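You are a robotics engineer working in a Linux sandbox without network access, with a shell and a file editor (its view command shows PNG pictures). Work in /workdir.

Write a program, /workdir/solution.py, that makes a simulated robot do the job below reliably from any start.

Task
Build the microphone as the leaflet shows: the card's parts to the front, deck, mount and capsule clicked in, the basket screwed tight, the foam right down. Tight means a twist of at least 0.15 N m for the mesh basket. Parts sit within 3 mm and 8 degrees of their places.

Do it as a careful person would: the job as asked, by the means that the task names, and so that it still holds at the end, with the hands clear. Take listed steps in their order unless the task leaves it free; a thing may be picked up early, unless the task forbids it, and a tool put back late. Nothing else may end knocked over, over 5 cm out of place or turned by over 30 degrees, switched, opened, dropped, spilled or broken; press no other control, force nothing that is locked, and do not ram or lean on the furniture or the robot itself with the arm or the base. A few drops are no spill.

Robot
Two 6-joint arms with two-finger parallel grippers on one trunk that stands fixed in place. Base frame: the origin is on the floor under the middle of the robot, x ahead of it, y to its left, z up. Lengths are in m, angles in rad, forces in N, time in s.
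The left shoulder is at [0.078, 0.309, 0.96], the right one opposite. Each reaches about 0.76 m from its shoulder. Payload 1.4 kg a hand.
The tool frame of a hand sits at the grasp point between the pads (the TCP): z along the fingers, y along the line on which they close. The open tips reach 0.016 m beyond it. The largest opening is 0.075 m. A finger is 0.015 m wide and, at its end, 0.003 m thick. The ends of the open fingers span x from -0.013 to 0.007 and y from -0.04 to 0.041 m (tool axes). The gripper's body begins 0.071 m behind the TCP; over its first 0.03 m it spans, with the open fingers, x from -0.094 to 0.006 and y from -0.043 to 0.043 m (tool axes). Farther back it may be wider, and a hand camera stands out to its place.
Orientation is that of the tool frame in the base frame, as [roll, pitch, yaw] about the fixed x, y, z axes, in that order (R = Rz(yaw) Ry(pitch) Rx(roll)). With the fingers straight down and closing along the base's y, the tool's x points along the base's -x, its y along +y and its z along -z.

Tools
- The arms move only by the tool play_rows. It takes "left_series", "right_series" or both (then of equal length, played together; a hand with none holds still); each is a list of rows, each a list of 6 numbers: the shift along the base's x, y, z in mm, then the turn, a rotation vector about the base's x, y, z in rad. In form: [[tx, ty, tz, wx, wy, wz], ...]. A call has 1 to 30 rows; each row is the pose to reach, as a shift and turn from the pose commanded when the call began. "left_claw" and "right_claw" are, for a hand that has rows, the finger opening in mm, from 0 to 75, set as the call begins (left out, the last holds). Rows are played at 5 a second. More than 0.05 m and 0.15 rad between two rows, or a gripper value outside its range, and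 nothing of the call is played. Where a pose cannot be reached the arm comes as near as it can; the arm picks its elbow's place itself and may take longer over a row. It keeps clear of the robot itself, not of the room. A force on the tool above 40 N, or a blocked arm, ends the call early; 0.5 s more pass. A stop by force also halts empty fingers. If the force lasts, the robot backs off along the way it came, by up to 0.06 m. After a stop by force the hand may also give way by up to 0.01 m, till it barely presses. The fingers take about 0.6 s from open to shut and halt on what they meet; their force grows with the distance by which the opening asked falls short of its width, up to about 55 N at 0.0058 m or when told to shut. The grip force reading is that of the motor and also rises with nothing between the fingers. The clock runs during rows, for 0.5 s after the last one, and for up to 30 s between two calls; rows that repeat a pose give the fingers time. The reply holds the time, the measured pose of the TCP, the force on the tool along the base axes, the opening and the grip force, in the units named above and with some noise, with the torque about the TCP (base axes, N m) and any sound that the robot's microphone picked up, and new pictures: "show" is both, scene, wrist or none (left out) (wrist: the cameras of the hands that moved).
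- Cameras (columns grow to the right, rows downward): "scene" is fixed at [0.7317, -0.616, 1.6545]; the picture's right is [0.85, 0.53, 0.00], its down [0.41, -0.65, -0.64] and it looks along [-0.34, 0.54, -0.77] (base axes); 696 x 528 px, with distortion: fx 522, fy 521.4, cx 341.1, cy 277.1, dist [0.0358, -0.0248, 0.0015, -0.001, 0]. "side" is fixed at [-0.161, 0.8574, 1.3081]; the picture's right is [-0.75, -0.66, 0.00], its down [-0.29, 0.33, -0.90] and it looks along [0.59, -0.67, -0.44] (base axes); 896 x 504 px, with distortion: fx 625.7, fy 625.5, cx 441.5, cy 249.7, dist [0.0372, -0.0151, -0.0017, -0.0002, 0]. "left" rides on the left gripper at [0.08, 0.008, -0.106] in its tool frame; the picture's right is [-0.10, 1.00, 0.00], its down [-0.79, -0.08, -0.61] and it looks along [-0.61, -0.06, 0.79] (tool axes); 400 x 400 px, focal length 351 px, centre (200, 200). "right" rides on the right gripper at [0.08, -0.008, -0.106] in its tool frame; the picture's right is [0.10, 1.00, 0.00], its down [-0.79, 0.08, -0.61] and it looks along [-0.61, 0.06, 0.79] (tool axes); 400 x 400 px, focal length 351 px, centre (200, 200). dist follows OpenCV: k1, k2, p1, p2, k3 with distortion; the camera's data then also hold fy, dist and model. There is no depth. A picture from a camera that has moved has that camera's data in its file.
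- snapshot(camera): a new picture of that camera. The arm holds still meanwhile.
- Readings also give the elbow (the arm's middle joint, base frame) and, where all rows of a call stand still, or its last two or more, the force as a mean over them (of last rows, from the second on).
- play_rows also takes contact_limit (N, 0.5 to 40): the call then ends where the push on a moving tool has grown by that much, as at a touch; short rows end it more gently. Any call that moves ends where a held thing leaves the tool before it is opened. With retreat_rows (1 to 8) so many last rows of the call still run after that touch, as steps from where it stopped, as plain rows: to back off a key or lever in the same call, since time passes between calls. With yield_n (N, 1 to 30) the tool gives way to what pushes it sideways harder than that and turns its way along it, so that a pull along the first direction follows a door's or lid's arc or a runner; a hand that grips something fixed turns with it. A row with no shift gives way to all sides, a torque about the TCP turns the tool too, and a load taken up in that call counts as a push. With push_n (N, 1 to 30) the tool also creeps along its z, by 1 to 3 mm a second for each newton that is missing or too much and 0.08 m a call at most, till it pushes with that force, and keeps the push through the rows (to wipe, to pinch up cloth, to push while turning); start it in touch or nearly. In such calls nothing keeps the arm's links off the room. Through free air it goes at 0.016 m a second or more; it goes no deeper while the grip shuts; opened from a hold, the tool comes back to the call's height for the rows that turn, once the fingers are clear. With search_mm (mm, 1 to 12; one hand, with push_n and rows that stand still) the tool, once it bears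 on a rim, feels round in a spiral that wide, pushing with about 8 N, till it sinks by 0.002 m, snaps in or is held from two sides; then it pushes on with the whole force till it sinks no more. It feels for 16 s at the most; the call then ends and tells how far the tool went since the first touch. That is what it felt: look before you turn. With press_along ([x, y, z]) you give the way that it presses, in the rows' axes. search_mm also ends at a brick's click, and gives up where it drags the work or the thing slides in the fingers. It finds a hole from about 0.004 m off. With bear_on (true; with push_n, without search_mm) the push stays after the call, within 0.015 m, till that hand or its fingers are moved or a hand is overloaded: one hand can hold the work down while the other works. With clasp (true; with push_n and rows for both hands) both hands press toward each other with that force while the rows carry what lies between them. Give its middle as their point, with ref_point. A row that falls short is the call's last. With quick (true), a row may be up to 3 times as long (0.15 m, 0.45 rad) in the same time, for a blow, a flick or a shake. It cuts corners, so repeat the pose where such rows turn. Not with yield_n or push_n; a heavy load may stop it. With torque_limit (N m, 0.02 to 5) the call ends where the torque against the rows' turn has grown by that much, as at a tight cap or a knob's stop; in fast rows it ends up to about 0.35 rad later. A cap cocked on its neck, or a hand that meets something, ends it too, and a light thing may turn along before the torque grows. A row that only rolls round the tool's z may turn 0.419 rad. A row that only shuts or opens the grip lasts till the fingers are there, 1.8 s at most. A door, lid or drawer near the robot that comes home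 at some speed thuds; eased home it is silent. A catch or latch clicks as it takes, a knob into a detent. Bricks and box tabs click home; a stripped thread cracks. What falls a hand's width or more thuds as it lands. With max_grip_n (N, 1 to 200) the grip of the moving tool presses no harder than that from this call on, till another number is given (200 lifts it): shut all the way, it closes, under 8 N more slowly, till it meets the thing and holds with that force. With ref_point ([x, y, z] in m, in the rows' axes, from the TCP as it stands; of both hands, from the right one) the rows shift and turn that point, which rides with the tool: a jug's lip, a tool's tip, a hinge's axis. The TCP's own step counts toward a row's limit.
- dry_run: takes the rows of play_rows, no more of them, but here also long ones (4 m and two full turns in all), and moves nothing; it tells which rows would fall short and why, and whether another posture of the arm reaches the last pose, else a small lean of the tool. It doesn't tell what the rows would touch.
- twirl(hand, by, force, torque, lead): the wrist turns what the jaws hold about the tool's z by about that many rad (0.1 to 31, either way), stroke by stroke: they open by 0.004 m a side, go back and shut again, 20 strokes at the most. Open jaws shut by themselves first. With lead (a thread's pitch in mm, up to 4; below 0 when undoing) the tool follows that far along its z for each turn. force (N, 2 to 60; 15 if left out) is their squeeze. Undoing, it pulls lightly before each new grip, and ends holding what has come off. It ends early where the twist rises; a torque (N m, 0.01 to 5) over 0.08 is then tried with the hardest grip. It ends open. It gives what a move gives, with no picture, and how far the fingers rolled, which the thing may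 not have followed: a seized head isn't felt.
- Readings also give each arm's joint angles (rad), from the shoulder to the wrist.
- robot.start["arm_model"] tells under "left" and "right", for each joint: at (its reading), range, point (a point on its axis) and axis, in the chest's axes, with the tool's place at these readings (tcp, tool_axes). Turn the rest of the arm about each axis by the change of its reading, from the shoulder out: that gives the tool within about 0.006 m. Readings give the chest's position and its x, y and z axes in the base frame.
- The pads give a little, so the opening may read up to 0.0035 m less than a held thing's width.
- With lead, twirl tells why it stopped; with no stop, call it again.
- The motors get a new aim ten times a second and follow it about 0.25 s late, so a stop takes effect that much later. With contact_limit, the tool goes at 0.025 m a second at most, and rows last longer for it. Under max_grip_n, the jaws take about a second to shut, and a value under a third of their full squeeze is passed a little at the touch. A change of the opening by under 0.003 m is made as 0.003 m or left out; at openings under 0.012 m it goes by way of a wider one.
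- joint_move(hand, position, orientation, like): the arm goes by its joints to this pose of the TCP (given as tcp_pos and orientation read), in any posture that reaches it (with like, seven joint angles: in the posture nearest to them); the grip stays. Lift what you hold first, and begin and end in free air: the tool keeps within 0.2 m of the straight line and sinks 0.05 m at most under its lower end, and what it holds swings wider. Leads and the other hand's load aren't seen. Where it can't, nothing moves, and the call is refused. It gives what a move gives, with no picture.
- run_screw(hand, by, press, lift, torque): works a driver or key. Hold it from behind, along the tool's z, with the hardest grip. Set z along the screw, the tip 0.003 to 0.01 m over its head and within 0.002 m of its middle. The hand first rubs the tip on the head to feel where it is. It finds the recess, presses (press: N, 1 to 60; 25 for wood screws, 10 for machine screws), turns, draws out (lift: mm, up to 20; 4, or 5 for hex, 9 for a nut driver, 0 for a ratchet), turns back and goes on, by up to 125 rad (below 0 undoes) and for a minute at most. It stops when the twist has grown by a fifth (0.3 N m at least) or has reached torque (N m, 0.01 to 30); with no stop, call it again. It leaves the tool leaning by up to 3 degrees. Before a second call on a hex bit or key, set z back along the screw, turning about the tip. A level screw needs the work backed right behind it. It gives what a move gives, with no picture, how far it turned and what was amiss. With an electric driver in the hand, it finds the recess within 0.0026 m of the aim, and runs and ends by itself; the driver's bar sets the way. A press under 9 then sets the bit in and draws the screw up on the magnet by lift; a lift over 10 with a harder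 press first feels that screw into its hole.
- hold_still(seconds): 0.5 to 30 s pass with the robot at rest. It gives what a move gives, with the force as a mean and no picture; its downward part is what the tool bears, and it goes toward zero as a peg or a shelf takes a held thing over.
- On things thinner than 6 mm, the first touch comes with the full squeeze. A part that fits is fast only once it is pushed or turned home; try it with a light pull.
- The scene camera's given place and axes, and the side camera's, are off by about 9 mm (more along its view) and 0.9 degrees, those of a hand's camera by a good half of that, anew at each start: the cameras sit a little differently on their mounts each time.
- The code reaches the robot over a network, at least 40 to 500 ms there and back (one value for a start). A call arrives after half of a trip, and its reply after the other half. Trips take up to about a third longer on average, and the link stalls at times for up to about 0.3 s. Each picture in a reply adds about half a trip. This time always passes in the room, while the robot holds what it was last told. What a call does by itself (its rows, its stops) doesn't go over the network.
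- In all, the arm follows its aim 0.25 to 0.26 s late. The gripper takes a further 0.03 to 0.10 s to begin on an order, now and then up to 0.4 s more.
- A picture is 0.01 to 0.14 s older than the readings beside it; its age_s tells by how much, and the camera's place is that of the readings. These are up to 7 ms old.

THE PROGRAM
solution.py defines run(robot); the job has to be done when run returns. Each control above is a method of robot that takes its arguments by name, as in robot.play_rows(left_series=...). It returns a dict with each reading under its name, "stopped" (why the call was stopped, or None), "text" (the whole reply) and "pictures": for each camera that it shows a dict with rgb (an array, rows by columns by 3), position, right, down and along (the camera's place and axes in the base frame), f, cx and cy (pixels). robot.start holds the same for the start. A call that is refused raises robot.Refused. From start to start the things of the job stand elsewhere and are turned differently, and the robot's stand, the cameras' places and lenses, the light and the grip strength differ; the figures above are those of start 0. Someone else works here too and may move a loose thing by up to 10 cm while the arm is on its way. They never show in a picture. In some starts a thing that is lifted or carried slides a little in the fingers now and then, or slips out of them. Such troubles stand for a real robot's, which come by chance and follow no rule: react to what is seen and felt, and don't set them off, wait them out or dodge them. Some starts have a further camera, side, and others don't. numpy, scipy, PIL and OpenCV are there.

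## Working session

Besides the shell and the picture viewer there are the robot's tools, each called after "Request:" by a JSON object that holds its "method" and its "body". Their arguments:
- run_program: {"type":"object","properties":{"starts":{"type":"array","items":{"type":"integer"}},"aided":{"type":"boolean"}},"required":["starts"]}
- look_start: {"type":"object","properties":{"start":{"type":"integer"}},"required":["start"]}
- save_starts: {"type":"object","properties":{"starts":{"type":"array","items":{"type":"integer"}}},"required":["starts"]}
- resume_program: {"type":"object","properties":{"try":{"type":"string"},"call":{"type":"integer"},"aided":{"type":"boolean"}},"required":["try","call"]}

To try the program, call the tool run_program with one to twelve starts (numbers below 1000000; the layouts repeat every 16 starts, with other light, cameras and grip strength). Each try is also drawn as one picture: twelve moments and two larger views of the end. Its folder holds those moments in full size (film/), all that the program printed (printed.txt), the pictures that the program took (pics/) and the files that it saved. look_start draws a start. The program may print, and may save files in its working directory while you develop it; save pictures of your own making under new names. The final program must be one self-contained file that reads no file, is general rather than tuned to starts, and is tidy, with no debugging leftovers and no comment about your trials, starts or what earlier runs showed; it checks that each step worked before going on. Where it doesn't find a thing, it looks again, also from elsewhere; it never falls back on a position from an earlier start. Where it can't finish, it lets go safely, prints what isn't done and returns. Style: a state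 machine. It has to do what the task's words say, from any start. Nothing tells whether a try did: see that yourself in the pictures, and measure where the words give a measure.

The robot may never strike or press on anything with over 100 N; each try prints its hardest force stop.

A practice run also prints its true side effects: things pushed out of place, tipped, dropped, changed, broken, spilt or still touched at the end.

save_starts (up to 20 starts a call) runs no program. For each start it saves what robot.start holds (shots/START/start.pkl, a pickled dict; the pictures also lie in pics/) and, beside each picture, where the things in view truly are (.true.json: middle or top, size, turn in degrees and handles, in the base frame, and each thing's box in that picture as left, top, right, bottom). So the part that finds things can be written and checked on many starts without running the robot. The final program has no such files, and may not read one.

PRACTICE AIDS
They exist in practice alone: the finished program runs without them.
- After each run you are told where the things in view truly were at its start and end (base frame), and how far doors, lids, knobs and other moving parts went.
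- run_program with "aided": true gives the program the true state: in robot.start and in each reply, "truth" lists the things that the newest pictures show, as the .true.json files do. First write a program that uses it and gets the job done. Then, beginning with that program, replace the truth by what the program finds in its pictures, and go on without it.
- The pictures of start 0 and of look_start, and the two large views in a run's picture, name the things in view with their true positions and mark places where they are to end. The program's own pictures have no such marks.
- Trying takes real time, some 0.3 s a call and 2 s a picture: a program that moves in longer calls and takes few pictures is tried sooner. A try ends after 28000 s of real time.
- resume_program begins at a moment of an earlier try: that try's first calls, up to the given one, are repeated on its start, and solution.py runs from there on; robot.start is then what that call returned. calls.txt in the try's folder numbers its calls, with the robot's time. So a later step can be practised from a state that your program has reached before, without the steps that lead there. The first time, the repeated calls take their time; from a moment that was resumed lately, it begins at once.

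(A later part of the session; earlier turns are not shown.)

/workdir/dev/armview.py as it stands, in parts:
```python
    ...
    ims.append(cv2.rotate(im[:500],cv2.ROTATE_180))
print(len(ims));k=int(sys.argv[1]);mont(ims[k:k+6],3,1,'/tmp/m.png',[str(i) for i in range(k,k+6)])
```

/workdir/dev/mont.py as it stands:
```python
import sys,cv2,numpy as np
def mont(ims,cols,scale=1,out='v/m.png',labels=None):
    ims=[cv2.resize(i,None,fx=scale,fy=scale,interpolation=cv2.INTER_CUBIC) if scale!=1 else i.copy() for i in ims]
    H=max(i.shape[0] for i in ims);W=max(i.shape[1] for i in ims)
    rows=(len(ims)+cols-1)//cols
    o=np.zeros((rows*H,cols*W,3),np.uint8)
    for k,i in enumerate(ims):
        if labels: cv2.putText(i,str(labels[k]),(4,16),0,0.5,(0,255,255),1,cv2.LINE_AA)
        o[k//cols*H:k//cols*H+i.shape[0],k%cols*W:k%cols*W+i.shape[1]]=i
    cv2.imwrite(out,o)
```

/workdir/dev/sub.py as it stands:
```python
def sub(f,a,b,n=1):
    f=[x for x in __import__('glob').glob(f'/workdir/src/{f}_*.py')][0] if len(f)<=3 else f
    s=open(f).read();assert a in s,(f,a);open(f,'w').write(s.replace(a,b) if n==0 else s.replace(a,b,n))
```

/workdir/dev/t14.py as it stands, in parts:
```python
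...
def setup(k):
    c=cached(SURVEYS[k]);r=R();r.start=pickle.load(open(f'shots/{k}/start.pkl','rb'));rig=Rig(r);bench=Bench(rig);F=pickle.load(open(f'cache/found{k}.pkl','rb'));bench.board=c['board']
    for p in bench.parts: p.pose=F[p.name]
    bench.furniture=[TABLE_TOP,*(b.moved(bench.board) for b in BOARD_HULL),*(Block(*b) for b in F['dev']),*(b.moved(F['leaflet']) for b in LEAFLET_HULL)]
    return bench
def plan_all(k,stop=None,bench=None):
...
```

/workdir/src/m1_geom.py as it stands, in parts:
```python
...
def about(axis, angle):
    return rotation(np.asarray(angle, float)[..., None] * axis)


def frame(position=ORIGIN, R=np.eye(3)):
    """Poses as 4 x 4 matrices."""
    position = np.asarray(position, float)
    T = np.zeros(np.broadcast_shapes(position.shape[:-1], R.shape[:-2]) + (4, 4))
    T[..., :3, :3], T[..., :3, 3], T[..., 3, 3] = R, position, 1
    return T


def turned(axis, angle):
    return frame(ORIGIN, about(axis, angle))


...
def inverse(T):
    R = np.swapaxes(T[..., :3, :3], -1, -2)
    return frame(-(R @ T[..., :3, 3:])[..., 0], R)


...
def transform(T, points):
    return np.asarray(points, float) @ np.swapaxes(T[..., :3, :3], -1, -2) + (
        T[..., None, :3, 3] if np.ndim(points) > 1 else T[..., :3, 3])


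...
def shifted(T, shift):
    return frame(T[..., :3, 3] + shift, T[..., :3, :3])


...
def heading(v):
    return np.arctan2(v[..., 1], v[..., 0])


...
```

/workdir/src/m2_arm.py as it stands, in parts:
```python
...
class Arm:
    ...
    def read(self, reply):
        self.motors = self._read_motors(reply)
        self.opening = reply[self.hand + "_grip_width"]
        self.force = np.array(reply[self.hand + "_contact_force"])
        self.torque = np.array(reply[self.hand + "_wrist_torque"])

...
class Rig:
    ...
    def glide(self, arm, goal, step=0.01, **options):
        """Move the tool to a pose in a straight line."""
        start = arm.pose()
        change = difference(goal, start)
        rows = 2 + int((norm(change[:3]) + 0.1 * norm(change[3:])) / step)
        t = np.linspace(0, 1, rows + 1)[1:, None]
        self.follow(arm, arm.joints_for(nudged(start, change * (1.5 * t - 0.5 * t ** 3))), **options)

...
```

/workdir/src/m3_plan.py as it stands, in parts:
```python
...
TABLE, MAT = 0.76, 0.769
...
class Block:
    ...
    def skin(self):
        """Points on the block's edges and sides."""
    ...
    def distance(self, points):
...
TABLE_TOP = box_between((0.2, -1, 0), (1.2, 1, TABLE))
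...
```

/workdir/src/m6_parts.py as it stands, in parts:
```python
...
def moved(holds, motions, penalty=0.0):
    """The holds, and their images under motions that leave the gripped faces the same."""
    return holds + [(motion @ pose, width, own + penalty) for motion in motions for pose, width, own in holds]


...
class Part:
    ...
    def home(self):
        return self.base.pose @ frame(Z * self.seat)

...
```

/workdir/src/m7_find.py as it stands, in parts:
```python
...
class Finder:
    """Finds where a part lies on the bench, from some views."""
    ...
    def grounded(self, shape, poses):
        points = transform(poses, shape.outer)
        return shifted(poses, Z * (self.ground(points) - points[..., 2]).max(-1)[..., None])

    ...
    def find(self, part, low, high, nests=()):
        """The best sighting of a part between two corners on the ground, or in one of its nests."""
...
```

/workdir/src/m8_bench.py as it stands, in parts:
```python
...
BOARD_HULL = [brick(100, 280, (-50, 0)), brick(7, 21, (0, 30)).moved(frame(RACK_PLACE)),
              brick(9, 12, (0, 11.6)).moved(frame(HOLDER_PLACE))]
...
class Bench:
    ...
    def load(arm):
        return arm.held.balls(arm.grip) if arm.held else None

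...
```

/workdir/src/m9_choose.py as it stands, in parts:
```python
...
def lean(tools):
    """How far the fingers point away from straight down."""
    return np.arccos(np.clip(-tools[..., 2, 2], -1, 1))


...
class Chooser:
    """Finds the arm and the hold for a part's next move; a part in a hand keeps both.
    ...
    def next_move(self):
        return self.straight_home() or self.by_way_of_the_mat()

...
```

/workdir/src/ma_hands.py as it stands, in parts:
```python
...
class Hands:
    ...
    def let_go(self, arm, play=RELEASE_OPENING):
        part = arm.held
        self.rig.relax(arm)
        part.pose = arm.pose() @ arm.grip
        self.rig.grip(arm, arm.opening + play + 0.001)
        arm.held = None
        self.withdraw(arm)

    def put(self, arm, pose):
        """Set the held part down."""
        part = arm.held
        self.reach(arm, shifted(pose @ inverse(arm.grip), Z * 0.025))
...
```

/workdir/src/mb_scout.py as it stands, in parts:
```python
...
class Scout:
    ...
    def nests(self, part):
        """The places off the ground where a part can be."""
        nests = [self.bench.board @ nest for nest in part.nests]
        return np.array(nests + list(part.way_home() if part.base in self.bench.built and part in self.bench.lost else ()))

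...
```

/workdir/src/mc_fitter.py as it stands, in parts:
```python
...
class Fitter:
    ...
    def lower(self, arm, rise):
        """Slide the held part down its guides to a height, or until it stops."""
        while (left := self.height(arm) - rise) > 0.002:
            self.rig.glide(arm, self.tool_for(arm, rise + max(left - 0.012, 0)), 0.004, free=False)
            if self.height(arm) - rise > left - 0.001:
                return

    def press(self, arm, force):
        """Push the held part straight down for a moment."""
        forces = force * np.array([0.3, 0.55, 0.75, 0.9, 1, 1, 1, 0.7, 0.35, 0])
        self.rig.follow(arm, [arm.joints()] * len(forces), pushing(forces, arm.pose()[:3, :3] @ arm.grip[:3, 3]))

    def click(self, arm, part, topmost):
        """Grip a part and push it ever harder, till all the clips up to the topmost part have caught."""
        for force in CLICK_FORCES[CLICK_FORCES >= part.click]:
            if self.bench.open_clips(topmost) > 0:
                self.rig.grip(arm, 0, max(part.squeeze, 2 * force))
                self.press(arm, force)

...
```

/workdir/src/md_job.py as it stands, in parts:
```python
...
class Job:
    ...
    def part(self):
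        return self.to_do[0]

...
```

```bash
cd /workdir && cat src/m2_arm.py
```

```text
# ----------------------------------------------------------------------------- the arms

STIFFNESS = np.array([80., 80, 80, 10, 10, 10])
FRICTION_LAG = np.array([[7., 22, 14, 20, 18, 17], [7, 32, 20, 23, 18, 17]]) * 1e-3
JOINT_JERK = np.array([1., 2, 2, 2.5, 2.5, 2.5]) * 1e-3
JOINT_SETS = np.array(list(itertools.product((0., 1.), repeat=6)))[1:]
HAND_MASS_CENTRE = np.array([-0.03, 0, -0.1])
WIDE_OPEN, MOST_ROWS, MOST_GIVE = 0.075, 30, 0.115
HOISTING = 1.28  # what the joints' friction makes of a weight that is being raised

# What the readings leave out: joint offsets, the shoulder's and the camera's seats, and sag.
ARM_ERROR_MEAN = np.r_[np.zeros(10), -0.008, np.zeros(7), 0.028, 0.0, 0.125, 0.15, 0.15]
ARM_ERROR_SPREAD = np.r_[0.02, 0.02, 0.02, 0.045, 0.035, 0.035, [0.006] * 3, 0.006, 0.01, 0.002,
                         0.005, 0.004, 0.008, [0.008] * 3, 0.02, 0.015, 0.05, 0.04, 0.03]


class Trouble(Exception):
    """A step did not work out."""


class Unknown:
    """A Gaussian belief about some numbers, with the best guess in value."""

    def __init__(self, spread, mean=0.0):
        self.root = np.diag(spread)
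        self.mean = np.zeros(len(spread)) + mean
        self.value = self.mean.copy()


def compliance(q, point):
    """How far the TCP gives for each newton of an upright force at a point of the tool."""
    return norm(jacobian(q)[..., :3, :] @ (jacobian(q, point)[..., 2, :] / STIFFNESS)[..., None] @ np.ones(1))


def bent_joints(motors, errors):
    """True joint angles for motor angles, given the arm's errors."""
    tool, places, axes = chain(motors)
    levers = transform(tool, HAND_MASS_CENTRE)[..., None, :] - places
    load = (axes * np.cross(levers, -Z)).sum(-1)
    return motors + errors[..., :6] + load * np.insert(errors[..., 18:], 0, 0, -1)


class Arm:
    """One arm: its readings, its last command and the calibration that links them to the room."""

    def __init__(self, hand, reply):
        self.hand = hand
        self.errors = Unknown(ARM_ERROR_SPREAD, ARM_ERROR_MEAN)
        self.trim = np.eye(4)
        self.lag = FRICTION_LAG
        self.read(reply)
        self.command, self.unsynchronised = self.motors, 0
        picture = reply["pictures"][hand]
        camera = frame(picture["position"], np.array([picture[k] for k in ("right", "down", "along")]).T)
        self.mount = inverse(self.nominal_pose(self.motors)) @ camera
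        self.held, self.grip, self.width, self.burden = None, np.eye(4), 0.0, 0.0

    def _read_motors(self, reply):
        q = np.array(reply[self.hand + "_joint angles"])[[0, 1, 3, 4, 5, 6]]
        q = (q - [0, 0, 0, 0, np.pi / 2, 0]) * JOINT_SIGN[self.hand]
        roll, pitch, yaw = reply[self.hand + "_orientation"]
        pose = frame(reply[self.hand + "_tcp_pos"], about(Z, yaw) @ about(Y, pitch) @ about(X, roll))
        weight = np.array([7., 7, 7, 1, 1, 1])
        A = np.vstack([jacobian(q) * weight[:, None], np.eye(6)])
        b = np.r_[difference(pose, self.nominal_pose(q)) * weight, np.zeros(6)]
        return q + np.linalg.lstsq(A, b, rcond=None)[0]

    def read(self, reply):
        self.motors = self._read_motors(reply)
        self.opening = reply[self.hand + "_grip_width"]
        self.force = np.array(reply[self.hand + "_contact_force"])
        self.torque = np.array(reply[self.hand + "_wrist_torque"])

    def nominal_pose(self, motors):
        return shifted(chain(motors)[0], SHOULDER[self.hand])

    def base(self, errors=None):
        errors = self.errors.value if errors is None else errors
        return shifted(small_motion(errors[..., 6:12]), SHOULDER[self.hand])

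    def camera_seat(self, errors=None):
        errors = self.errors.value if errors is None else errors
        return self.mount @ small_motion(errors[..., 12:18])

    def joints(self):
        return bent_joints(self.motors, self.errors.value)

    def pose(self, q=None):
        return self.base() @ chain(self.joints() if q is None else q)[0] @ self.trim

    def motors_for(self, q):
        motors = q - self.errors.value[:6]
        return motors - (bent_joints(motors, self.errors.value) - q)

    def solve(self, poses):
        """True joint angles for tool poses, and how far they stay within the joints' ranges."""
        q = solve_joints(inverse(self.base()) @ poses @ inverse(self.trim))
        motors = q - self.errors.value[:6]
        room = np.minimum(motors - JOINT_LOW, JOINT_HIGH - motors).min(-1)
        return np.nan_to_num(q), np.nan_to_num(room, nan=-1.0)

    def joints_for(self, poses):
        q, room = self.solve(poses)
        if np.min(room) < -0.03:
            raise Trouble("a pose is out of reach")
        return q


class Rig:
    """Both arms, driven in joint space through the robot's pose rows."""

    def __init__(self, robot):
        self.robot = robot
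        self.reply = robot.start
        self.arms = {hand: Arm(hand, robot.start) for hand in HANDS}
        self.sounds = collections.Counter()

    def other(self, arm):
        return next(a for a in self.arms.values() if a is not arm)

    def call(self, control, **arguments):
        self.reply = getattr(self.robot, control)(**arguments)
        for arm in self.arms.values():
            arm.read(self.reply)
        self.sounds.update(re.findall(r"\w+", str(self.reply.get("heard"))))
        return self.reply

    def clips(self):
        """How many clips are fast, going by the sounds of their catching and letting go."""
        return self.sounds["snap"] - self.sounds["pop"]

    def synchronise(self, arm):
        """Make the robot's idea of the commanded pose the same as this program's, from which it slowly drifts."""
        motors = np.clip(arm.motors, JOINT_LOW - 0.04, JOINT_HIGH + 0.04)
        T = arm.nominal_pose(motors)
        angles = [np.arctan2(T[2, 1], T[2, 2]), -np.arcsin(T[2, 0]), np.arctan2(T[1, 0], T[0, 0])]
        arm.unsynchronised = 0
        with contextlib.suppress(self.robot.Refused):
            self.call("joint_move", hand=arm.hand, position=T[:3, 3].tolist(), orientation=[float(a) for a in angles],
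                      like=list(self.reply[arm.hand + "_joint angles"]))
            arm.command = motors

    @staticmethod
    def rows_for(arm, commands):
        """Motor commands, with as many more between them as the robot's limit on a row asks for."""
        rows = [arm.command]
        for command in np.clip(commands, JOINT_LOW - 0.04, JOINT_HIGH + 0.04):
            step = difference(arm.nominal_pose(command), arm.nominal_pose(rows[-1]))
            parts = 1 + int(max(norm(step[:3]) / 0.042, norm(step[3:]) / 0.13))
            rows.extend(np.linspace(rows[-1], command, parts + 1)[1:])
        return np.array(rows[1:])

    def play(self, arm, commands, **options):
        """Play motor commands, one for each row. Returns why the robot stopped early, or None."""
        rows = self.rows_for(arm, commands)
        for batch in np.split(rows, range(MOST_ROWS, len(rows), MOST_ROWS)):
            series = difference(arm.nominal_pose(batch), arm.nominal_pose(arm.command)) * [1e3, 1e3, 1e3, 1, 1, 1]
            reply = self.call("play_rows", **{arm.hand + "_series": series.tolist()}, **options)
            arm.command = arm.motors if reply["stopped"] else batch[-1]
            arm.unsynchronised += 1
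            amiss = re.search("out of reach|leant on something", reply["text"])
            if reply["stopped"] or amiss:
                self.synchronise(arm)
                return reply["stopped"] or amiss[0]
        return None

    def follow(self, arm, path, push=None, free=True, **options):
        """Move along true joint angles, leading each joint by what its friction and its load hold back.

        push is a force and torque on the tool's surroundings, for each row, that is kept up at the end.
        After a free move, what the joints fell short by improves the estimate of their friction.
        With a burden every call ends at rest, since the robot takes a large lead at its end for a blocked arm.
        """
        if arm.unsynchronised > 10 and push is None and not arm.burden:
            self.synchronise(arm)
        path = np.asarray(path)
        steps = np.diff([arm.joints(), *path], axis=0)
        way = np.sign(steps) * (np.abs(steps).sum(0) > 0.0015)
        motors = arm.motors_for(path)
        wrench = np.r_[Z * arm.burden, ORIGIN] + (0 if push is None else push)
        strained = motors + np.einsum("...ij,...i->...j", jacobian(path), wrench) / STIFFNESS
        commands = strained + np.where(way > 0, arm.lag[0], arm.lag[1]) * way
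        commands = [*commands, commands[-1], commands[-1], *[strained[-1]] * (1 + bool(arm.burden))]
        if arm.burden and len(path) > 1 and len(self.rows_for(arm, commands)) > MOST_ROWS:
            for half in np.array_split(path, 2):
                self.follow(arm, half)
            return
        if stopped := self.play(arm, commands, **options):
            raise Trouble(f"a move ended early ({stopped})")
        if free and push is None and not arm.burden:
            short = np.clip((motors[-1] - arm.motors) * way[-1], -0.01, 0.02)
            arm.lag = np.clip(arm.lag + 0.7 * short * [way[-1] > 0, way[-1] < 0], -0.005, 0.055)

    def glide(self, arm, goal, step=0.01, **options):
        """Move the tool to a pose in a straight line."""
        start = arm.pose()
        change = difference(goal, start)
        rows = 2 + int((norm(change[:3]) + 0.1 * norm(change[3:])) / step)
        t = np.linspace(0, 1, rows + 1)[1:, None]
        self.follow(arm, arm.joints_for(nudged(start, change * (1.5 * t - 0.5 * t ** 3))), **options)

    def settle(self, arm, goal, point=ORIGIN, tolerance=0.0005, tries=8, upright=0.7):
        """Bring a point of the tool to its place by small steps of as few joints as will do. Returns how far off it stays."""
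        weight, before, setbacks = np.array([1, 1, upright, 0.03, 0.03, 0.03]), np.inf, 0
        for _ in range(tries):
            error = difference(goal @ frame(point), arm.pose() @ frame(point)) * weight
            J = jacobian(arm.joints(), point) * weight[:, None]
            used = J * JOINT_SETS[:, None]
            steps = np.linalg.solve(np.swapaxes(used, 1, 2) @ used + 1e-5 * np.eye(6), (error @ used)[..., None])[..., 0]
            left = np.hypot(norm(steps @ J.T - error), norm(JOINT_SETS * norm(J.T) * JOINT_JERK))
            setbacks += error[2] < 0.002 and norm(error) > max(0.006, 0.8 * before)
            if norm(error) < max(tolerance, left.min()) or setbacks > 1:
                break
            before = norm(error)
            self.follow(arm, [arm.joints() + steps[left.argmin()]])
        return norm(difference(goal @ frame(point), arm.pose() @ frame(point))[:3])

    def relax(self, arm):
        """Take the strain out of the joints."""
        arm.burden = 0.0
        self.play(arm, np.linspace(arm.command, arm.motors, 5)[1:])

    def grip(self, arm, opening, force=200, rows=1):
        options = {arm.hand + "_claw": float(np.clip(opening, 0, WIDE_OPEN) * 1e3), "max_grip_n": force}
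        return self.play(arm, [arm.command] * rows, **options)

    def photograph(self, *arms):
        """New pictures from these arms' cameras."""
        rows = {arm.hand + "_series": [[0.0] * 6] for arm in arms}
        return self.call("play_rows", show="wrist", **rows)["pictures"]
```

```bash
cd /workdir && python3 - <<'E'
exec(open('dev/sub.py').read())
sub('mc','''    def press(self, arm, force):''','''    def square(self, arm):
        """Turn the held part in its guides till it faces like its home."""
        pose = arm.pose() @ arm.grip
        yaw = heading((inverse(pose) @ arm.held.home())[:2, 0])
        if abs(yaw) > 0.045:
            self.rig.glide(arm, pose @ turned(Z, yaw) @ inverse(arm.grip), 0.002, free=False)

    def press(self, arm, force):''')
sub('mc','''        part = arm.held
        self.lower(arm, 0.002 if part.click else part.engaged)
        self.press(arm, 6 if part.click else 3)
        if part.click:
            self.click(arm, part, part)
''','''        part = arm.held
        if part.click:
            self.square(arm)
            self.lower(arm, 0.002)
            self.press(arm, 6)
            self.click(arm, part, part)
        else:
            self.lower(arm, part.engaged)
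            self.press(arm, 3)
''')
E
cat dev/t14.py; sed -n 1,30p dev/off.py | cut -c1-250
```

```text
# planner check on the found poses
exec(open('dev/off.py').read())
class R: pass
def setup(k):
    c=cached(SURVEYS[k]);r=R();r.start=pickle.load(open(f'shots/{k}/start.pkl','rb'));rig=Rig(r);bench=Bench(rig);F=pickle.load(open(f'cache/found{k}.pkl','rb'));bench.board=c['board']
    for p in bench.parts: p.pose=F[p.name]
    bench.furniture=[TABLE_TOP,*(b.moved(bench.board) for b in BOARD_HULL),*(Block(*b) for b in F['dev']),*(b.moved(F['leaflet']) for b in LEAFLET_HULL)]
    return bench
def plan_all(k,stop=None,bench=None):
    bench=bench or setup(k);t=time.time();foot=bench.foot;out=[f'{k:2d} foot']
    site=Chooser(bench,foot).building_site()
    for _ in range(5):
        plan=Chooser(bench,foot).toward(site)
        if not plan: break
        out.append(f'{plan.arm.hand[0]}{np.degrees(lean(plan.hold)):.0f}');foot.pose=plan.goal
    out.append(str(np.r_[foot.pose[:2,3]*100,heading(foot.pose[:2,0])*57.3].round().astype(int)))
    for p in bench.parts[1:]:
        if p.name==stop: print(' '.join(out));return bench,p
        out.append(p.name[:4]+('' if abs(p.pose[2,2])>.9 else '_'))
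        for _ in range(5):
            for daring in range(3):
                plan=Chooser(bench,p,daring).next_move()
                if plan: break
            if not plan: out.append('-----');break
            s='!'*daring+f'{plan.arm.hand[0]}{np.degrees(lean(plan.hold)):.0f}'
            if plan.goal is None: out.append(s+('' if plan.through else '*'));break
            out.append(f'[{s}]');p.pose=plan.goal
        p.pose=p.home();bench.built.append(p)
    print(' '.join(out),round(time.time()-t),flush=True)
if __name__=='__main__':
    for k in eval(sys.argv[1]): plan_all(k)
"""Offline helpers: load the modules and logged runs."""
import glob,pickle,sys,time,os
for _f in sorted(glob.glob('/workdir/src/m*.py')): exec(compile(open(_f).read(),_f,'exec'))
sys.path.insert(0,'/workdir/dev')
from mont import mont
np.set_printoptions(precision=1,suppress=True,linewidth=190)
SURVEYS=[f'009_start{i}' for i in range(8)]+[f'010_start{i}' for i in range(24,32)]
def load(run): return pickle.load(open(f'/workdir/runs/{run}/log.pkl','rb'))
def truth(r):
    t=r.get('truth') or [];t=t['things'] if isinstance(t,dict) else t
    return {x['name']:x for x in t}
def alltruth(d):
    T=truth(d['start'])
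    for l in d['log']: T.update(truth(l['reply']))
    return T
TINT=np.array([116.,93,97])
def replay(d,tags=None):
    """Arms and the views of a logged run."""
    arms={h:Arm(h,d['start']) for h in HANDS};views=[]
    for i,l in enumerate(d['log']):
        r=l['reply']
        if not r.get('pictures') or (tags and l['tag'] not in tags): continue
        st={}
        for h,a in arms.items():
            a.read(r)
            st[h]=Stance(a)
        for h,p in r['pictures'].items():
            v=View(st[h],p,TINT);v.tag=l['tag'];v.index=i;v.truth=truth(r);v.stances=st;views.append(v)
    return arms,views
def draw(view,things,hiding=(),scale=2,box=None,gamma=.7,colour=(0,255,0)):
```

```bash
cd /workdir && cat > /tmp/lay.py <<'E'
exec(open('/workdir/dev/t14.py').read().split("if __name__")[0])
import matplotlib
E
cat > /tmp/lay.py <<'E'
import os;os.chdir('/workdir')
exec(open('/workdir/dev/t14.py').read().split("if __name__")[0])
img=np.full((4*250,4*470,3),255,np.uint8)
col=dict(foot=(60,60,60),card=(0,160,0),tube=(220,60,0),deck=(0,170,220),mount=(0,110,255),capsule=(0,220,220),basket=(150,150,150),foam=(0,0,230))
for k in range(16):
    b=setup(k);ox,oy=(k%4)*470,(k//4)*250
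    P=lambda p:(int(ox+235-p[1]*400),int(oy+240-(p[0]-.15)*400))
    for blk in b.furniture[1:]:
        h=cv2.convexHull(np.array([P(p) for p in np.clip(blk.skin(),[.2,-.58,0],[.72,.58,9])]));cv2.polylines(img,[h],True,(0,0,0),1)
    s=f'{k} board {b.board[0,3]*1e3:.0f} {b.board[1,3]*1e3:.0f} {np.degrees(heading(b.board[:2,0])):.0f} leaf {(inverse(b.board)@pickle.load(open(f"cache/found{k}.pkl","rb"))["leaflet"])[1,3]*1e3:.0f}'
    for p in b.parts:
        h=cv2.convexHull(np.array([P(q) for q in transform(p.pose,p.skin)]));cv2.fillPoly(img,[h],col[p.name])
        L=inverse(b.board)@p.pose;m=transform(L,p.shape.centre)
        s+=f' | {p.name[:4]} {m[0]*1e3:.0f},{m[1]*1e3:.0f}'+('' if abs(L[2,2])>.9 else f'_{np.degrees(heading(L[:2,2])):.0f}')+(f' y{np.degrees(heading(L[:2,0])):.0f}' if p.name=='foot' else '')
    print(s);cv2.putText(img,str(k),(ox+5,oy+240),0,.6,(0,0,0),1)
cv2.imwrite('/tmp/m.png',img)
E
OMP_NUM_THREADS=1 python3 /tmp/lay.py
```

```text
0 board 503 -120 2 leaf 625 | foot -54,-11 y3 | card -18,97_-131 | tube 94,131 | deck 41,218 | moun -43,218 | caps -41,-132 | bask 61,-150_11 | foam 34,-255
1 board 520 9 -1 leaf 555 | foot -35,27 y-13 | card -34,174_-20 | tube -94,227 | deck 60,203 | moun -45,220 | caps -45,-130 | bask 54,-115_100 | foam -33,-208
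2 board 438 -0 0 leaf 576 | foot 30,11 y154 | card -51,130 | tube 91,365_-92 | deck 40,220 | moun -45,220 | caps -29,-161_147 | bask 45,-135 | foam 39,-209
3 board 395 -39 0 leaf 583 | foot -26,9 y147 | card -51,130 | tube 89,26 | deck 40,220 | moun -60,233_-89 | caps -75,-141_46 | bask 45,-135 | foam -26,-276
4 board 420 -183 -0 leaf 626 | foot -14,-32 y171 | card -51,130 | tube -14,327 | deck 40,220 | moun -45,220 | caps -39,-164_91 | bask 45,-135 | foam -74,-209
5 board 490 55 -0 leaf 592 | foot 20,-21 y-56 | card -19,151_89 | tube 52,352_94 | deck 40,220 | moun -45,220 | caps -16,-159_-68 | bask 31,-125_158 | foam 58,-323
6 board 442 40 1 leaf 554 | foot -31,-17 y-115 | card -51,130 | tube 53,106 | deck 40,220 | moun -45,220 | caps -36,-162_44 | bask 45,-135 | foam -23,-227
7 board 502 -27 3 leaf 513 | foot 29,-17 y-180 | card -52,62_-146 | tube -97,-71 | deck 40,220 | moun -36,205_70 | caps -44,-130 | bask 43,-114_153 | foam -30,-235
8 board 454 -164 -1 leaf 536 | foot -52,11 y-72 | card -57,172_-166 | tube 113,74 | deck 40,220 | moun -45,220 | caps -62,-155_149 | bask 45,-135 | foam 76,-360
9 board 472 -100 2 leaf 634 | foot -71,22 y-18 | card -39,173_-173 | tube -21,355 | deck 40,220 | moun -58,212_-126 | caps -45,-130 | bask 32,-136_176 | foam -60,-295
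10 board 517 -54 0 leaf 609 | foot -64,-29 y-170 | card -58,87_-169 | tube -73,341 | deck 40,220 | moun -64,219_110 | caps -45,-130 | bask 45,-135 | foam 50,-279
11 board 455 47 0 leaf 566 | foot 42,-12 y75 | card -61,34_-50 | tube 96,143 | deck 21,221 | moun -46,223 | caps -44,-128 | bask 46,-132 | foam 26,-347
12 board 519 -108 1 leaf 553 | foot 49,16 y120 | card -73,109_-95 | tube 87,139 | deck 15,232 | moun -62,222_46 | caps -45,-130 | bask 25,-151_10 | foam -12,-269
13 board 424 47 0 leaf 574 | foot 24,-22 y-3 | card -24,77_117 | tube -12,346_96 | deck 60,214 | moun -45,220 | caps -45,-130 | bask 69,-114_-11 | foam -111,-214
14 board 398 -102 -1 leaf 638 | foot -31,16 y111 | card -58,138_40 | tube 45,135 | deck 40,220 | moun -45,220 | caps -44,-130 | bask 45,-110_-159 | foam -63,-250
15 board 460 19 -2 leaf 592 | foot 49,67 y-158 | card -51,130 | tube 33,331 | deck 40,220 | moun -50,229_41 | caps -32,-103_-13 | bask 52,-107_9 | foam 44,-252
```

View /tmp/m.png

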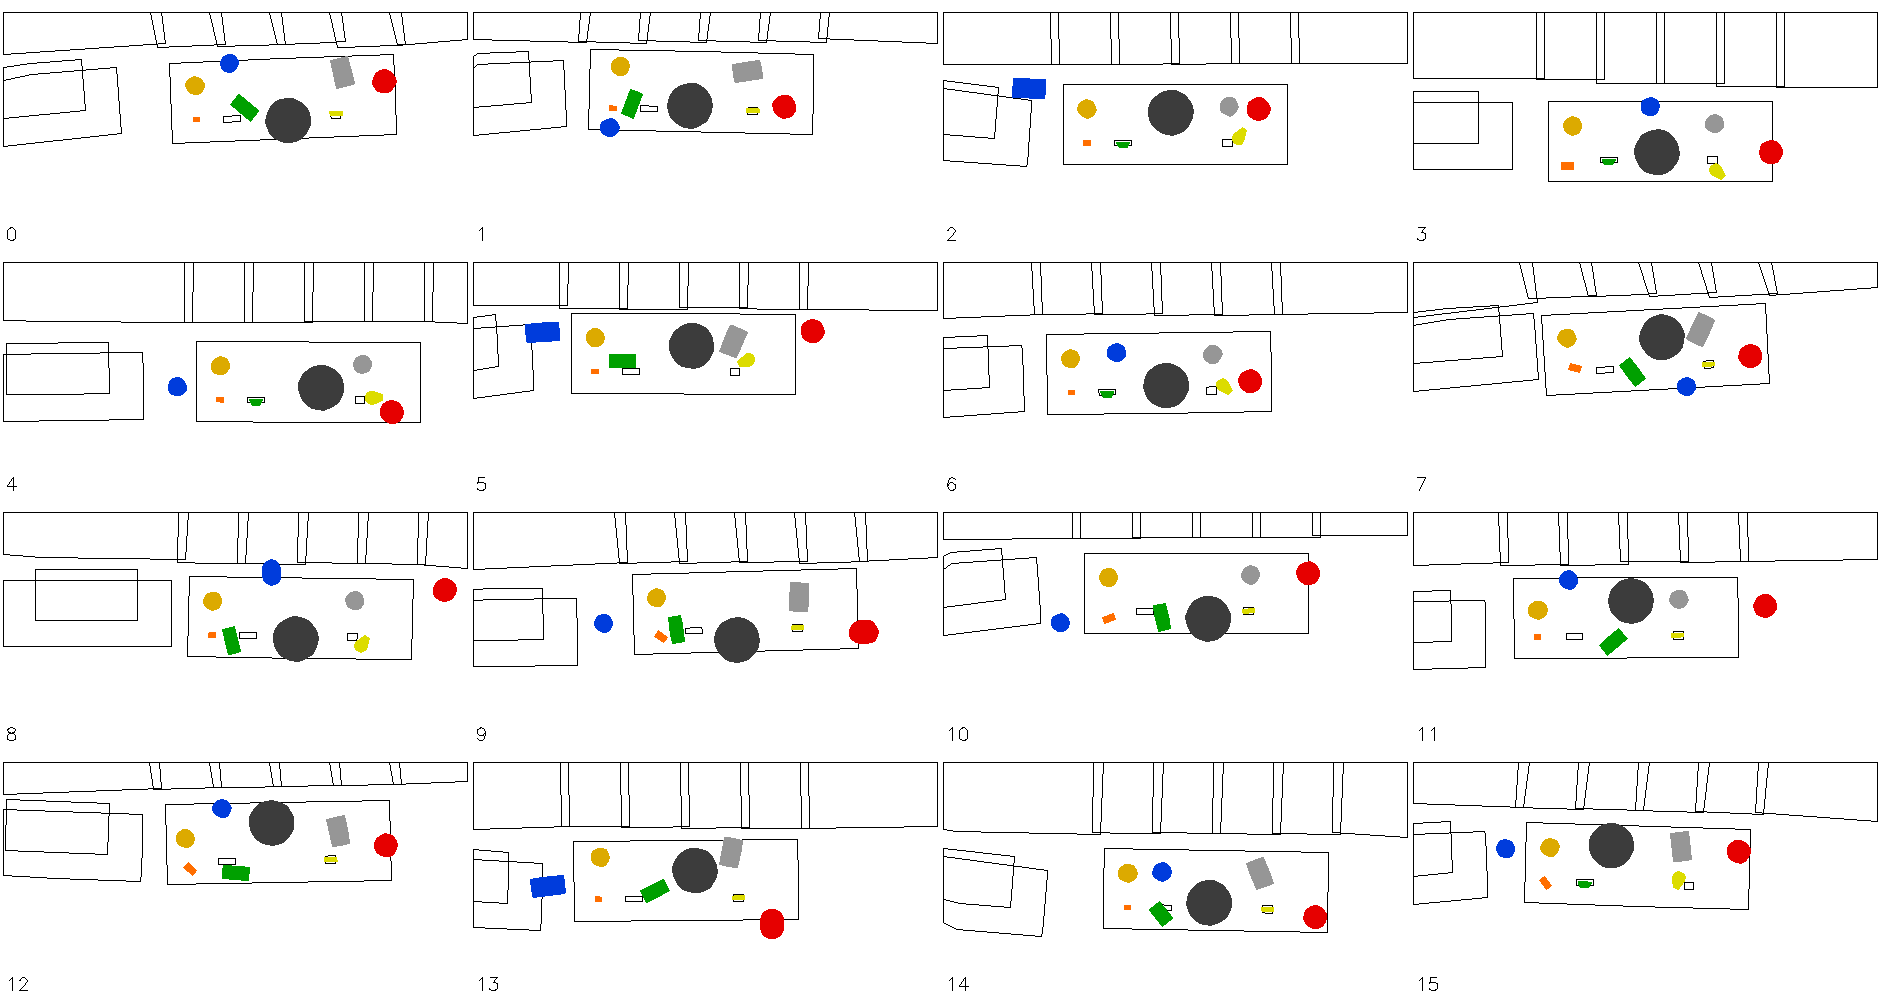

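```bash
cd /workdir && cat > dev/synth.py <<'E'
"""planner check on made-up layouts: synth.py "range(..)" """
import os;os.chdir('/workdir')
exec(open('/workdir/dev/t14.py').read().split("if __name__")[0])
def synth(n):
    r=np.random.default_rng(1000+n);U=r.uniform;k=r.integers(16);b=setup(k)
    B=frame((U(.39,.525),U(-.19,.06),MAT),about(Z,U(-.045,.045)));M=B@inverse(b.board)
    b.furniture=[TABLE_TOP]+[x.moved(M) for x in b.furniture[1:]];b.board=B
    leaf=M@pickle.load(open(f'cache/found{k}.pkl','rb'))['leaflet']
    F=Finder.__new__(Finder);F.shelves=[BOARD_HULL[0].moved(B)]
    for p in b.parts: p.pose=None
    P={p.name:p for p in b.parts}
    def at(p,x,y,rest,yaw=None): return F.grounded(p.shape,B@frame((x/1e3,y/1e3,0),about(Z,U(-np.pi,np.pi) if yaw is None else yaw))@rest)
    def near(x,y,d):
        a=U(0,2*np.pi);d=d*np.sqrt(U(0,1));return x+d*np.cos(a),y+d*np.sin(a)
    def draw(p):
        n=p.name;I=np.eye(4)
        if n=='foot': return at(p,U(-71,50),U(-35,65),I)
        if n=='card': return B@p.nests[r.integers(2)] if U()<.33 else at(p,U(-75,-15),U(35,180),p.rests[r.integers(2)])
        if n=='tube': return at(p,U(-100,112),U(-75,365) if U()<.7 else U(320,365),p.rests[int(U()<.22)])
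        if n=='deck': return at(p,*near(40,220,28*(U()<.3)),I)
        if n=='mount': return at(p,-45,220,I,np.pi/2) if U()<.6 else at(p,*near(-45,220,22),p.rests[1+r.integers(2)])
        if n=='capsule': return B@p.nests[0] if U()<.5 else at(p,*near(-45,-130,38),p.rests[0])
        if n=='basket': return at(p,45,-135,I) if U()<.45 else at(p,*near(45,-135,30),p.rests[1])
        return at(p,U(-112,78),U(-360,-205),I)
    def free(p,T,margin=.003):
        pts=transform(T,p.skin);pts[:,2]=np.maximum(pts[:,2],MAT+.004);mid=transform(T,p.shape.centre)
        nested=any(np.allclose(T,B@x) for x in p.nests)
        blocks=[x.moved(o.pose) for o in b.parts if o is not p and o.pose is not None for x in o.hull]+([] if nested else b.furniture[2:-2])
        own=[x.moved(T) for x in p.hull]
        L=transform(inverse(leaf),pts)
        return all(x.distance(np.vstack([pts,mid])).min()>margin for x in blocks) and all(o.distance(x.skin()).min()>margin for x in blocks if x.half.max()<.1 for o in own) and not ((np.abs(L[:,1])<.212)&(L[:,0]<.0)&(L[:,0]>-.1)).any() and not (np.abs(L[:,1])<.14).any()
    for name in('foot','deck','mount','capsule','basket','card','tube','foam'):
        p=P[name]
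        for _ in range(500):
            T=draw(p)
            if free(p,T): break
        else: print('no place',name)
        p.pose=T
    if U()<.5:
        p=b.parts[r.integers(1,8)]
        if not any(np.allclose(p.pose,B@x) for x in p.nests):
            for _ in range(50):
                a=U(0,2*np.pi);T=F.grounded(p.shape,shifted(p.pose,U(.04,.1)*np.array([np.cos(a),np.sin(a),0])))
                L=transform(inverse(B),transform(T,p.shape.centre))
                if free(p,T,.012) and abs(L[0])<.11 and abs(L[1])<.37: p.pose=T;break
    return b
def picture(b,size=900):
    col=dict(foot=(60,60,60),card=(0,160,0),tube=(220,60,0),deck=(0,170,220),mount=(0,110,255),capsule=(0,220,220),basket=(150,150,150),foam=(0,0,230))
    img=np.full((size//2,size,3),255,np.uint8);P=lambda p:(int(size/2-p[1]*size*.9),int(size/2-(p[0]-.2)*size*.9))
    for blk in b.furniture[1:]: cv2.polylines(img,[cv2.convexHull(np.array([P(p) for p in np.clip(blk.skin(),[.2,-.58,0],[.74,.58,9])]))],True,(0,0,0),1)
    for p in b.parts:
        cv2.fillPoly(img,[cv2.convexHull(np.array([P(q) for q in transform(p.pose,p.skin)]))],col[p.name]);cv2.circle(img,P(p.pose[:3,3]),2,(255,0,255),-1)
    return img
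if __name__=='__main__' and sys.argv[0].endswith('synth.py'):
    for n in eval(sys.argv[1]): plan_all(n,bench=synth(n))
E
export OMP_NUM_THREADS=1; (timeout 560 python3 dev/synth.py "range(0,60,2)" > /tmp/s0 2>&1 & timeout 560 python3 dev/synth.py "range(1,60,2)" > /tmp/s1 2>&1; wait); cat /tmp/s0 /tmp/s1 | sort -n | cut -c1-170
```

```text
 0 foot r20 [ 44  -4 -92] card l40* tube l50* deck l20 moun l30 caps r20 bask_ r60* foam r30 6
 1 foot r0 [ 36 -12 -88] card l30* tube_ l70* deck r20 moun_ l90* caps r10 bask r20 foam r20 9
 2 foot l20 [ 40   0 -91] card [!r60] [r100] [r100] [r100] [r100] tube l20 deck l20 moun l20 caps r20 bask_ r80* foam r30 61
 3 foot r20 [ 39  -4 -89] card [!r60] [l70] [l100] [l100] [l100] tube_ l60* deck l20 moun l20 caps_ r82* bask_ r90* foam r30 55
 4 foot r10 [ 37 -13 -91] card l30* tube l30 deck r20 moun r10 caps r20 bask_ r80* foam r20 8
 5 foot r50 [55 -2  1] card_ l70* tube r40 deck l40* moun r40* caps_ [r127] r70* bask r40 foam r40 22
 6 foot r20 [ 44  -9 -91] card l40* tube l30 deck l30 moun_ l90* caps r20 bask r30 foam r30 8
 7 foot r30 [ 47  -1 -92] card l40* tube l50* deck l20 moun l30 caps_ r90* bask_ r60* foam r30 6
 8 foot r30 [ 46 -11 -88] card ----- tube l40 deck r50* moun r20 caps r20 bask_ r70* foam r30 39
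 9 foot r10 [ 40 -15  89] card_ [r100] r70* tube r20 deck r20 moun r10 caps r20 bask r20 foam r30 18
10 foot r30 l20 [ 50   8 -88] card l20* tube l30 deck l20 moun_ l80* caps l30 bask_ r90* foam r50* 16
11 foot r10 [ 41 -13 -92] card [!r60] [r100] [r110] [r110] [r110] tube r20 deck r20 moun r20 caps r20 bask_ r60* foam r30 73
12 foot [ 48 -10  30] card [!!r60] [!!l50] [!!l50] [!!l50] [!!l50] tube r30 deck l40* moun r20 caps r20 bask_ r60* foam r30 49
13 foot r20 [ 37  -1 -90] card l20 tube r20 deck l10 moun l20 caps_ r82* bask_ r90* foam r30 10
14 foot l30 r20 [ 44   0 -87] card l30* tube_ l80* deck l20 moun l20 caps r30 bask_ r80* foam r30 7
15 foot r10 [ 40  -5 -92] card [!r60] [r100] [l110] [l110] [l110] tube l30 deck l20 moun l30 caps_ r75* bask_ [r110] r70* foam r30 100
16 foot r10 [41 -7 90] card_ [!!l100] [!!l110] [!!l110] [!!l110] [!!l110] tube l30 deck l20 moun r30 caps_ r90* bask_ r80* foam r30 78
17 foot l20 r30 [ 44   6 -89] card [!r60] [r100] [r100] [r100] [r100] tube l40 deck l20 moun_ [l90] l60* caps l30 bask_ [r70] r50* foam r40 126
18 foot l20 [ 42   0 -88] card l20 tube_ l70* deck l20 moun_ [l50] r30 caps r30 bask r30 foam r30 23
19 foot [ 40  -4 -82] card [!r60] [l70] [l80] [l80] [l80] tube l40 deck l20 moun l30 caps r20 bask r30 foam r30 56
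20 foot r10 r10 [ 39 -17  91] card_ [l80] l80* tube l40 deck r10 moun_ l90* caps_ [r67] r60* bask r20 foam r20 36
21 foot l10 l10 [ 37   6 -92] card l10* tube l20 deck l10 moun l10 caps l20 bask_ r70* foam r30 18
22 foot l40 r20 [ 48  -1 -89] card l40* tube l60* deck l20 moun_ [l70] l70* caps r30 bask_ r60* foam r30 18
23 foot l30 r30 [48  1 91] card_ [r60] r70* tube_ l60* deck l20 moun l30 caps r30 bask r40 foam r40 15
24 foot r10 r10 [ 39  -7 -88] card l30* tube ----- deck l20 moun r20 caps_ [r61] l50* bask_ r60* foam r30 189
25 foot r0 r10 [ 44 -12 -91] card !!r0 tube r30 deck r30 moun_ l90* caps r20 bask r30 foam r30 41
27 foot r30 [ 43  -3 -93] card l40* tube l30 deck l20 moun_ r50* caps r20 bask r30 foam r30 7
```

```bash
cd /workdir && cat > /tmp/c.py <<'E'
exec(open('/workdir/dev/synth.py').read().split("if __name__=='__main__' and sys.argv[0].endswith('synth")[0])
for k in range(16): 
    b=setup(k);print(k,(b.parts[1].pose[:3,:3].T@Z).round(2).tolist(),end=' ')
print()
for k in eval(sys.argv[1]):
  for yaw in(-90,90):
    for way in range(4):
        b=setup(k);p=b.parts[1];b.foot.pose=b.board@frame((-.03,0,0),about(Z,np.radians(yaw)))
        p.pose=b.board@p.nests[way] if way<2 else b.board@frame((.02,.13,0),about(Z,1.))@p.rests[way-2]
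        out=[]
        for _ in range(3):
            for daring in range(3):
                plan=Chooser(b,p,daring).next_move()
                if plan: break
            if not plan: out.append('-----');break
            s='!'*daring+f'{plan.arm.hand[0]}{np.degrees(lean(plan.hold)):.0f}({plan.cost:.0f})'
            if plan.goal is None: out.append(s+('' if plan.through else '*'));break
            out.append(f'[{s} {"down" if plan.goal[2,1]>0 else "up"}]');p.pose=plan.goal
        print(k,yaw,['rackA','rackB','down','up'][way],*out,flush=True)
E
export OMP_NUM_THREADS=1; (python3 /tmp/c.py "[2]" > /tmp/s0 2>&1 & python3 /tmp/c.py "[10]" > /tmp/s1 2>&1; wait); cat /tmp/s0; tail -n 8 /tmp/s1
```

```text
0 [-0.0, 0.97, -0.24] 1 [-0.0, 0.97, -0.24] 2 [0.0, 0.01, 1.0] 3 [0.0, 0.01, 1.0] 4 [0.0, 0.01, 1.0] 5 [-0.0, 0.97, -0.24] 6 [-0.0, 0.01, 1.0] 7 [-0.0, 0.97, -0.24] 8 [-0.0, 0.97, -0.24] 9 [0.0, 0.97, -0.24] 10 [-0.0, 0.97, -0.24] 11 [-0.0, 0.97, -0.24] 12 [-0.0, 0.97, -0.24] 13 [-0.0, 0.97, -0.24] 14 [0.0, 0.79, 0.62] 15 [-0.0, 0.01, 1.0] 
2 -90 rackA [!r60(38) down] [r100(34) down] [r100(35) down]
2 -90 rackB l20(3)
2 -90 down [l110(33) down] [l110(33) down] [l110(33) down]
2 -90 up [!!l80(30) up] !!l80(15)*
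2 90 rackA l20(3)
2 90 rackB [!!r50(42) up] [!!r80(47) up] [!!r80(47) up]
2 90 down [l110(12) down] l90(9)*
2 90 up [!!l80(47) up] [!!l70(47) up] [!!l70(47) up]
10 -90 rackA [!r60(39) down] [r100(35) down] [r100(35) down]
10 -90 rackB l50(8)*
10 -90 down -----
10 -90 up [!!l60(31) up] !!l80(15)*
10 90 rackA l50(8)*
10 90 rackB [!!r50(43) up] [!!r90(48) up] [!!r90(48) up]
10 90 down -----
10 90 up [!!l70(48) up] [!!l70(48) up] [!!l70(48) up]
```

```bash
cd /workdir && for f in runs/04[3-9]*/trace.txt runs/05*/trace.txt; do python3 - $f <<'E'
import sys
L=open(sys.argv[1]).read().split('\n');st=None;out=[]
for i,l in enumerate(L):
    w=l.split()
    if len(w)>2 and w[1] in('TAKE','INSERT','SET_DOWN','PUSH_HOME','TIGHTEN','CHECK'): st=w[1]+' '+w[2]
    if 'TROUBLE' in l and any(k in l for k in('left the tool','slid','slipped','not show in')):
        nxt=next((x for x in L[i:i+12] if ' find ' in x),'')
        out.append(f"{w[0]} {st}: {'left' if 'left the' in l else ' '.join(w[2:])} {nxt[nxt.find('up['):nxt.find('err')]}")
print(sys.argv[1].split('/')[1],'; '.join(out))
E
done | cut -c1-250
```

```text
043_start0 
043_start5 52 TAKE foot: left up[ 0.  0. 10.] ; 219 TAKE card: left up[ 0.  0. 10.] 
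043_start6 615 INSERT foam: left 
043_start8 356 TAKE capsule: left up[-9.1  4.1  0. ] 
044_start32 
044_start33 191 TAKE deck: left up[-0. -0. 10.] 
044_start39 
044_start41 
044_start42 
044_start44 86 TAKE card: left up[-4.8 -8.4 -2.4] 
044_start45 
044_start46 
044_start47 626 INSERT foam: left 
044_start5 
045_start48 
045_start55 
045_start57 
045_start58 
045_start59 632 TAKE foam: left 
045_start60 73 SET_DOWN card: left up[-4.9 -8.4 -2.4] 
046_start60 
047_start60 
048_start65 
048_start71 
048_start73 
048_start76 47 SET_DOWN foot: left up[ 0. -0. 10.] 
048_start77 
048_start79 
049_start65 
049_start66 
049_start67 99 TAKE tube: left up[ 0.  0. 10.] 
049_start68 
049_start71 
049_start74 
050_start69 
050_start70 589 TAKE foam: left 
050_start71 696 INSERT foam: left 
050_start72 42 TAKE foot: left up[-0.  0. 10.] 
050_start75 
050_start78 
051_start72 
051_start78 
051_start80 
051_start81 
051_start82 702 INSERT foam: left 
051_start83 
052_start87 373 TAKE capsule: left up[-9.6 -0.7  2.6] 
052_start89 218 TAKE deck: left up[-0. -0. 10.] 
052_start92 
052_start93 142 TAKE tube: left up[-1.   9.9  0.4] 
052_start95 593 TAKE foam: left 
052_start97 
```

```bash
cd /workdir && sed -i "s/B@p.nests\[r.integers(2)\] if U()<.33 else at(p,U(-75,-15),U(35,180),p.rests\[r.integers(2)\])/B@p.nests[1] if U()<.33 else at(p,U(-75,-15),U(35,180),p.rests[0])/" dev/synth.py; export OMP_NUM_THREADS=1; (timeout 1500 python3 dev/synth.py "range(100,220,2)" > /tmp/s0 2>&1 & timeout 1500 python3 dev/synth.py "range(101,220,2)" > /tmp/s1 2>&1; wait); cat /tmp/s0 /tmp/s1 | wc -l;  cat /tmp/s0 /tmp/s1 | sort -n | grep -E '!|---|\] \[' | cut -c1-170
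```

```text
Still running in the background as job /tmp/bash_jobs.1000/9a6c93c68262 (pid 14589).
```

```bash
sleep 200; cat /tmp/s0 /tmp/s1 | wc -l;  cat /tmp/s0 /tmp/s1 | sort -n | grep -E '!|---|\] \[' | cut -c1-170
```

```text
100
103 foot l30 [  48   -9 -152] card_ [l90] [l80] [l80] [l80] [l80] tube r20 deck l30 moun l40* caps r30 bask_ r90* foam r30 30
107 foot r10 [ 42 -18  91] card_ [r110] r70* tube ----- deck r30 moun r20 caps r20 bask_ r90* foam r30 138
117 foot [  51  -16 -163] card_ [r100] [r100] [r100] [r100] [r100] tube r20 deck r40* moun r20 caps r20 bask_ [r110] r90* foam r30 55
119 foot [ 53   3 153] card [!!r60] [!!r80] [!!l110] [!!r110] [!!r110] tube l50* deck l30 moun_ l80* caps l30 bask_ l50* foam r50* 50
121 foot l20 [ 45   2 -90] card l30* tube !!l50* deck l20 moun l20 caps l30 bask_ !!r80* foam r30 146
131 foot r10 r10 [ 36  -2 -92] card l20 tube_ !!l60* deck l20 moun l20 caps r20 bask r30 foam r30 127
151 foot r10 l10 [ 37  -1 -91] card l20 tube !!l50* deck l10 moun_ [l80] l50* caps r20 bask r30 foam r30 183
175 foot r30 l20 [47  1 90] card_ r90* tube !!l50* deck l20 moun l30 caps r30 bask_ r80* foam r40 56
179 foot r10 [ 42 -13 -90] card l40* tube !!r50* deck r20 moun_ r50* caps r20 bask_ r70* foam r30 80
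182 foot l0 l10 [ 37   2 -89] card l20 tube ----- deck l10 moun l20 caps r20 bask_ r90* foam r30 133
196 foot l30 [ 35 -11 -89] card l30* tube_ !!r70* deck r20 moun_ l60* caps r10 bask r20 foam r20 136
```

```bash
cd /workdir && cat > /tmp/p.py <<'E'
exec(open('/workdir/dev/synth.py').read().split("if __name__=='__main__' and sys.argv[0].endswith('synth")[0])
ims=[]
for n in eval(sys.argv[1]):
    b=synth(n);im=picture(b,600);cv2.putText(im,f'{n} x{b.board[0,3]:.2f} foot yaw {np.degrees(heading(b.foot.pose[:2,0])):.0f}',(5,290),0,.6,(0,0,0),1);ims.append(im)
ims+=[ims[0]*0]*(-len(ims)%3);cv2.imwrite('/tmp/m.png',np.vstack([np.hstack(ims[k:k+3]) for k in range(0,len(ims),3)]))
E
OMP_NUM_THREADS=1 python3 /tmp/p.py "[103,117,119,107,182,121,131,151,175,179,196,24]"
```

```text
(no output)
```

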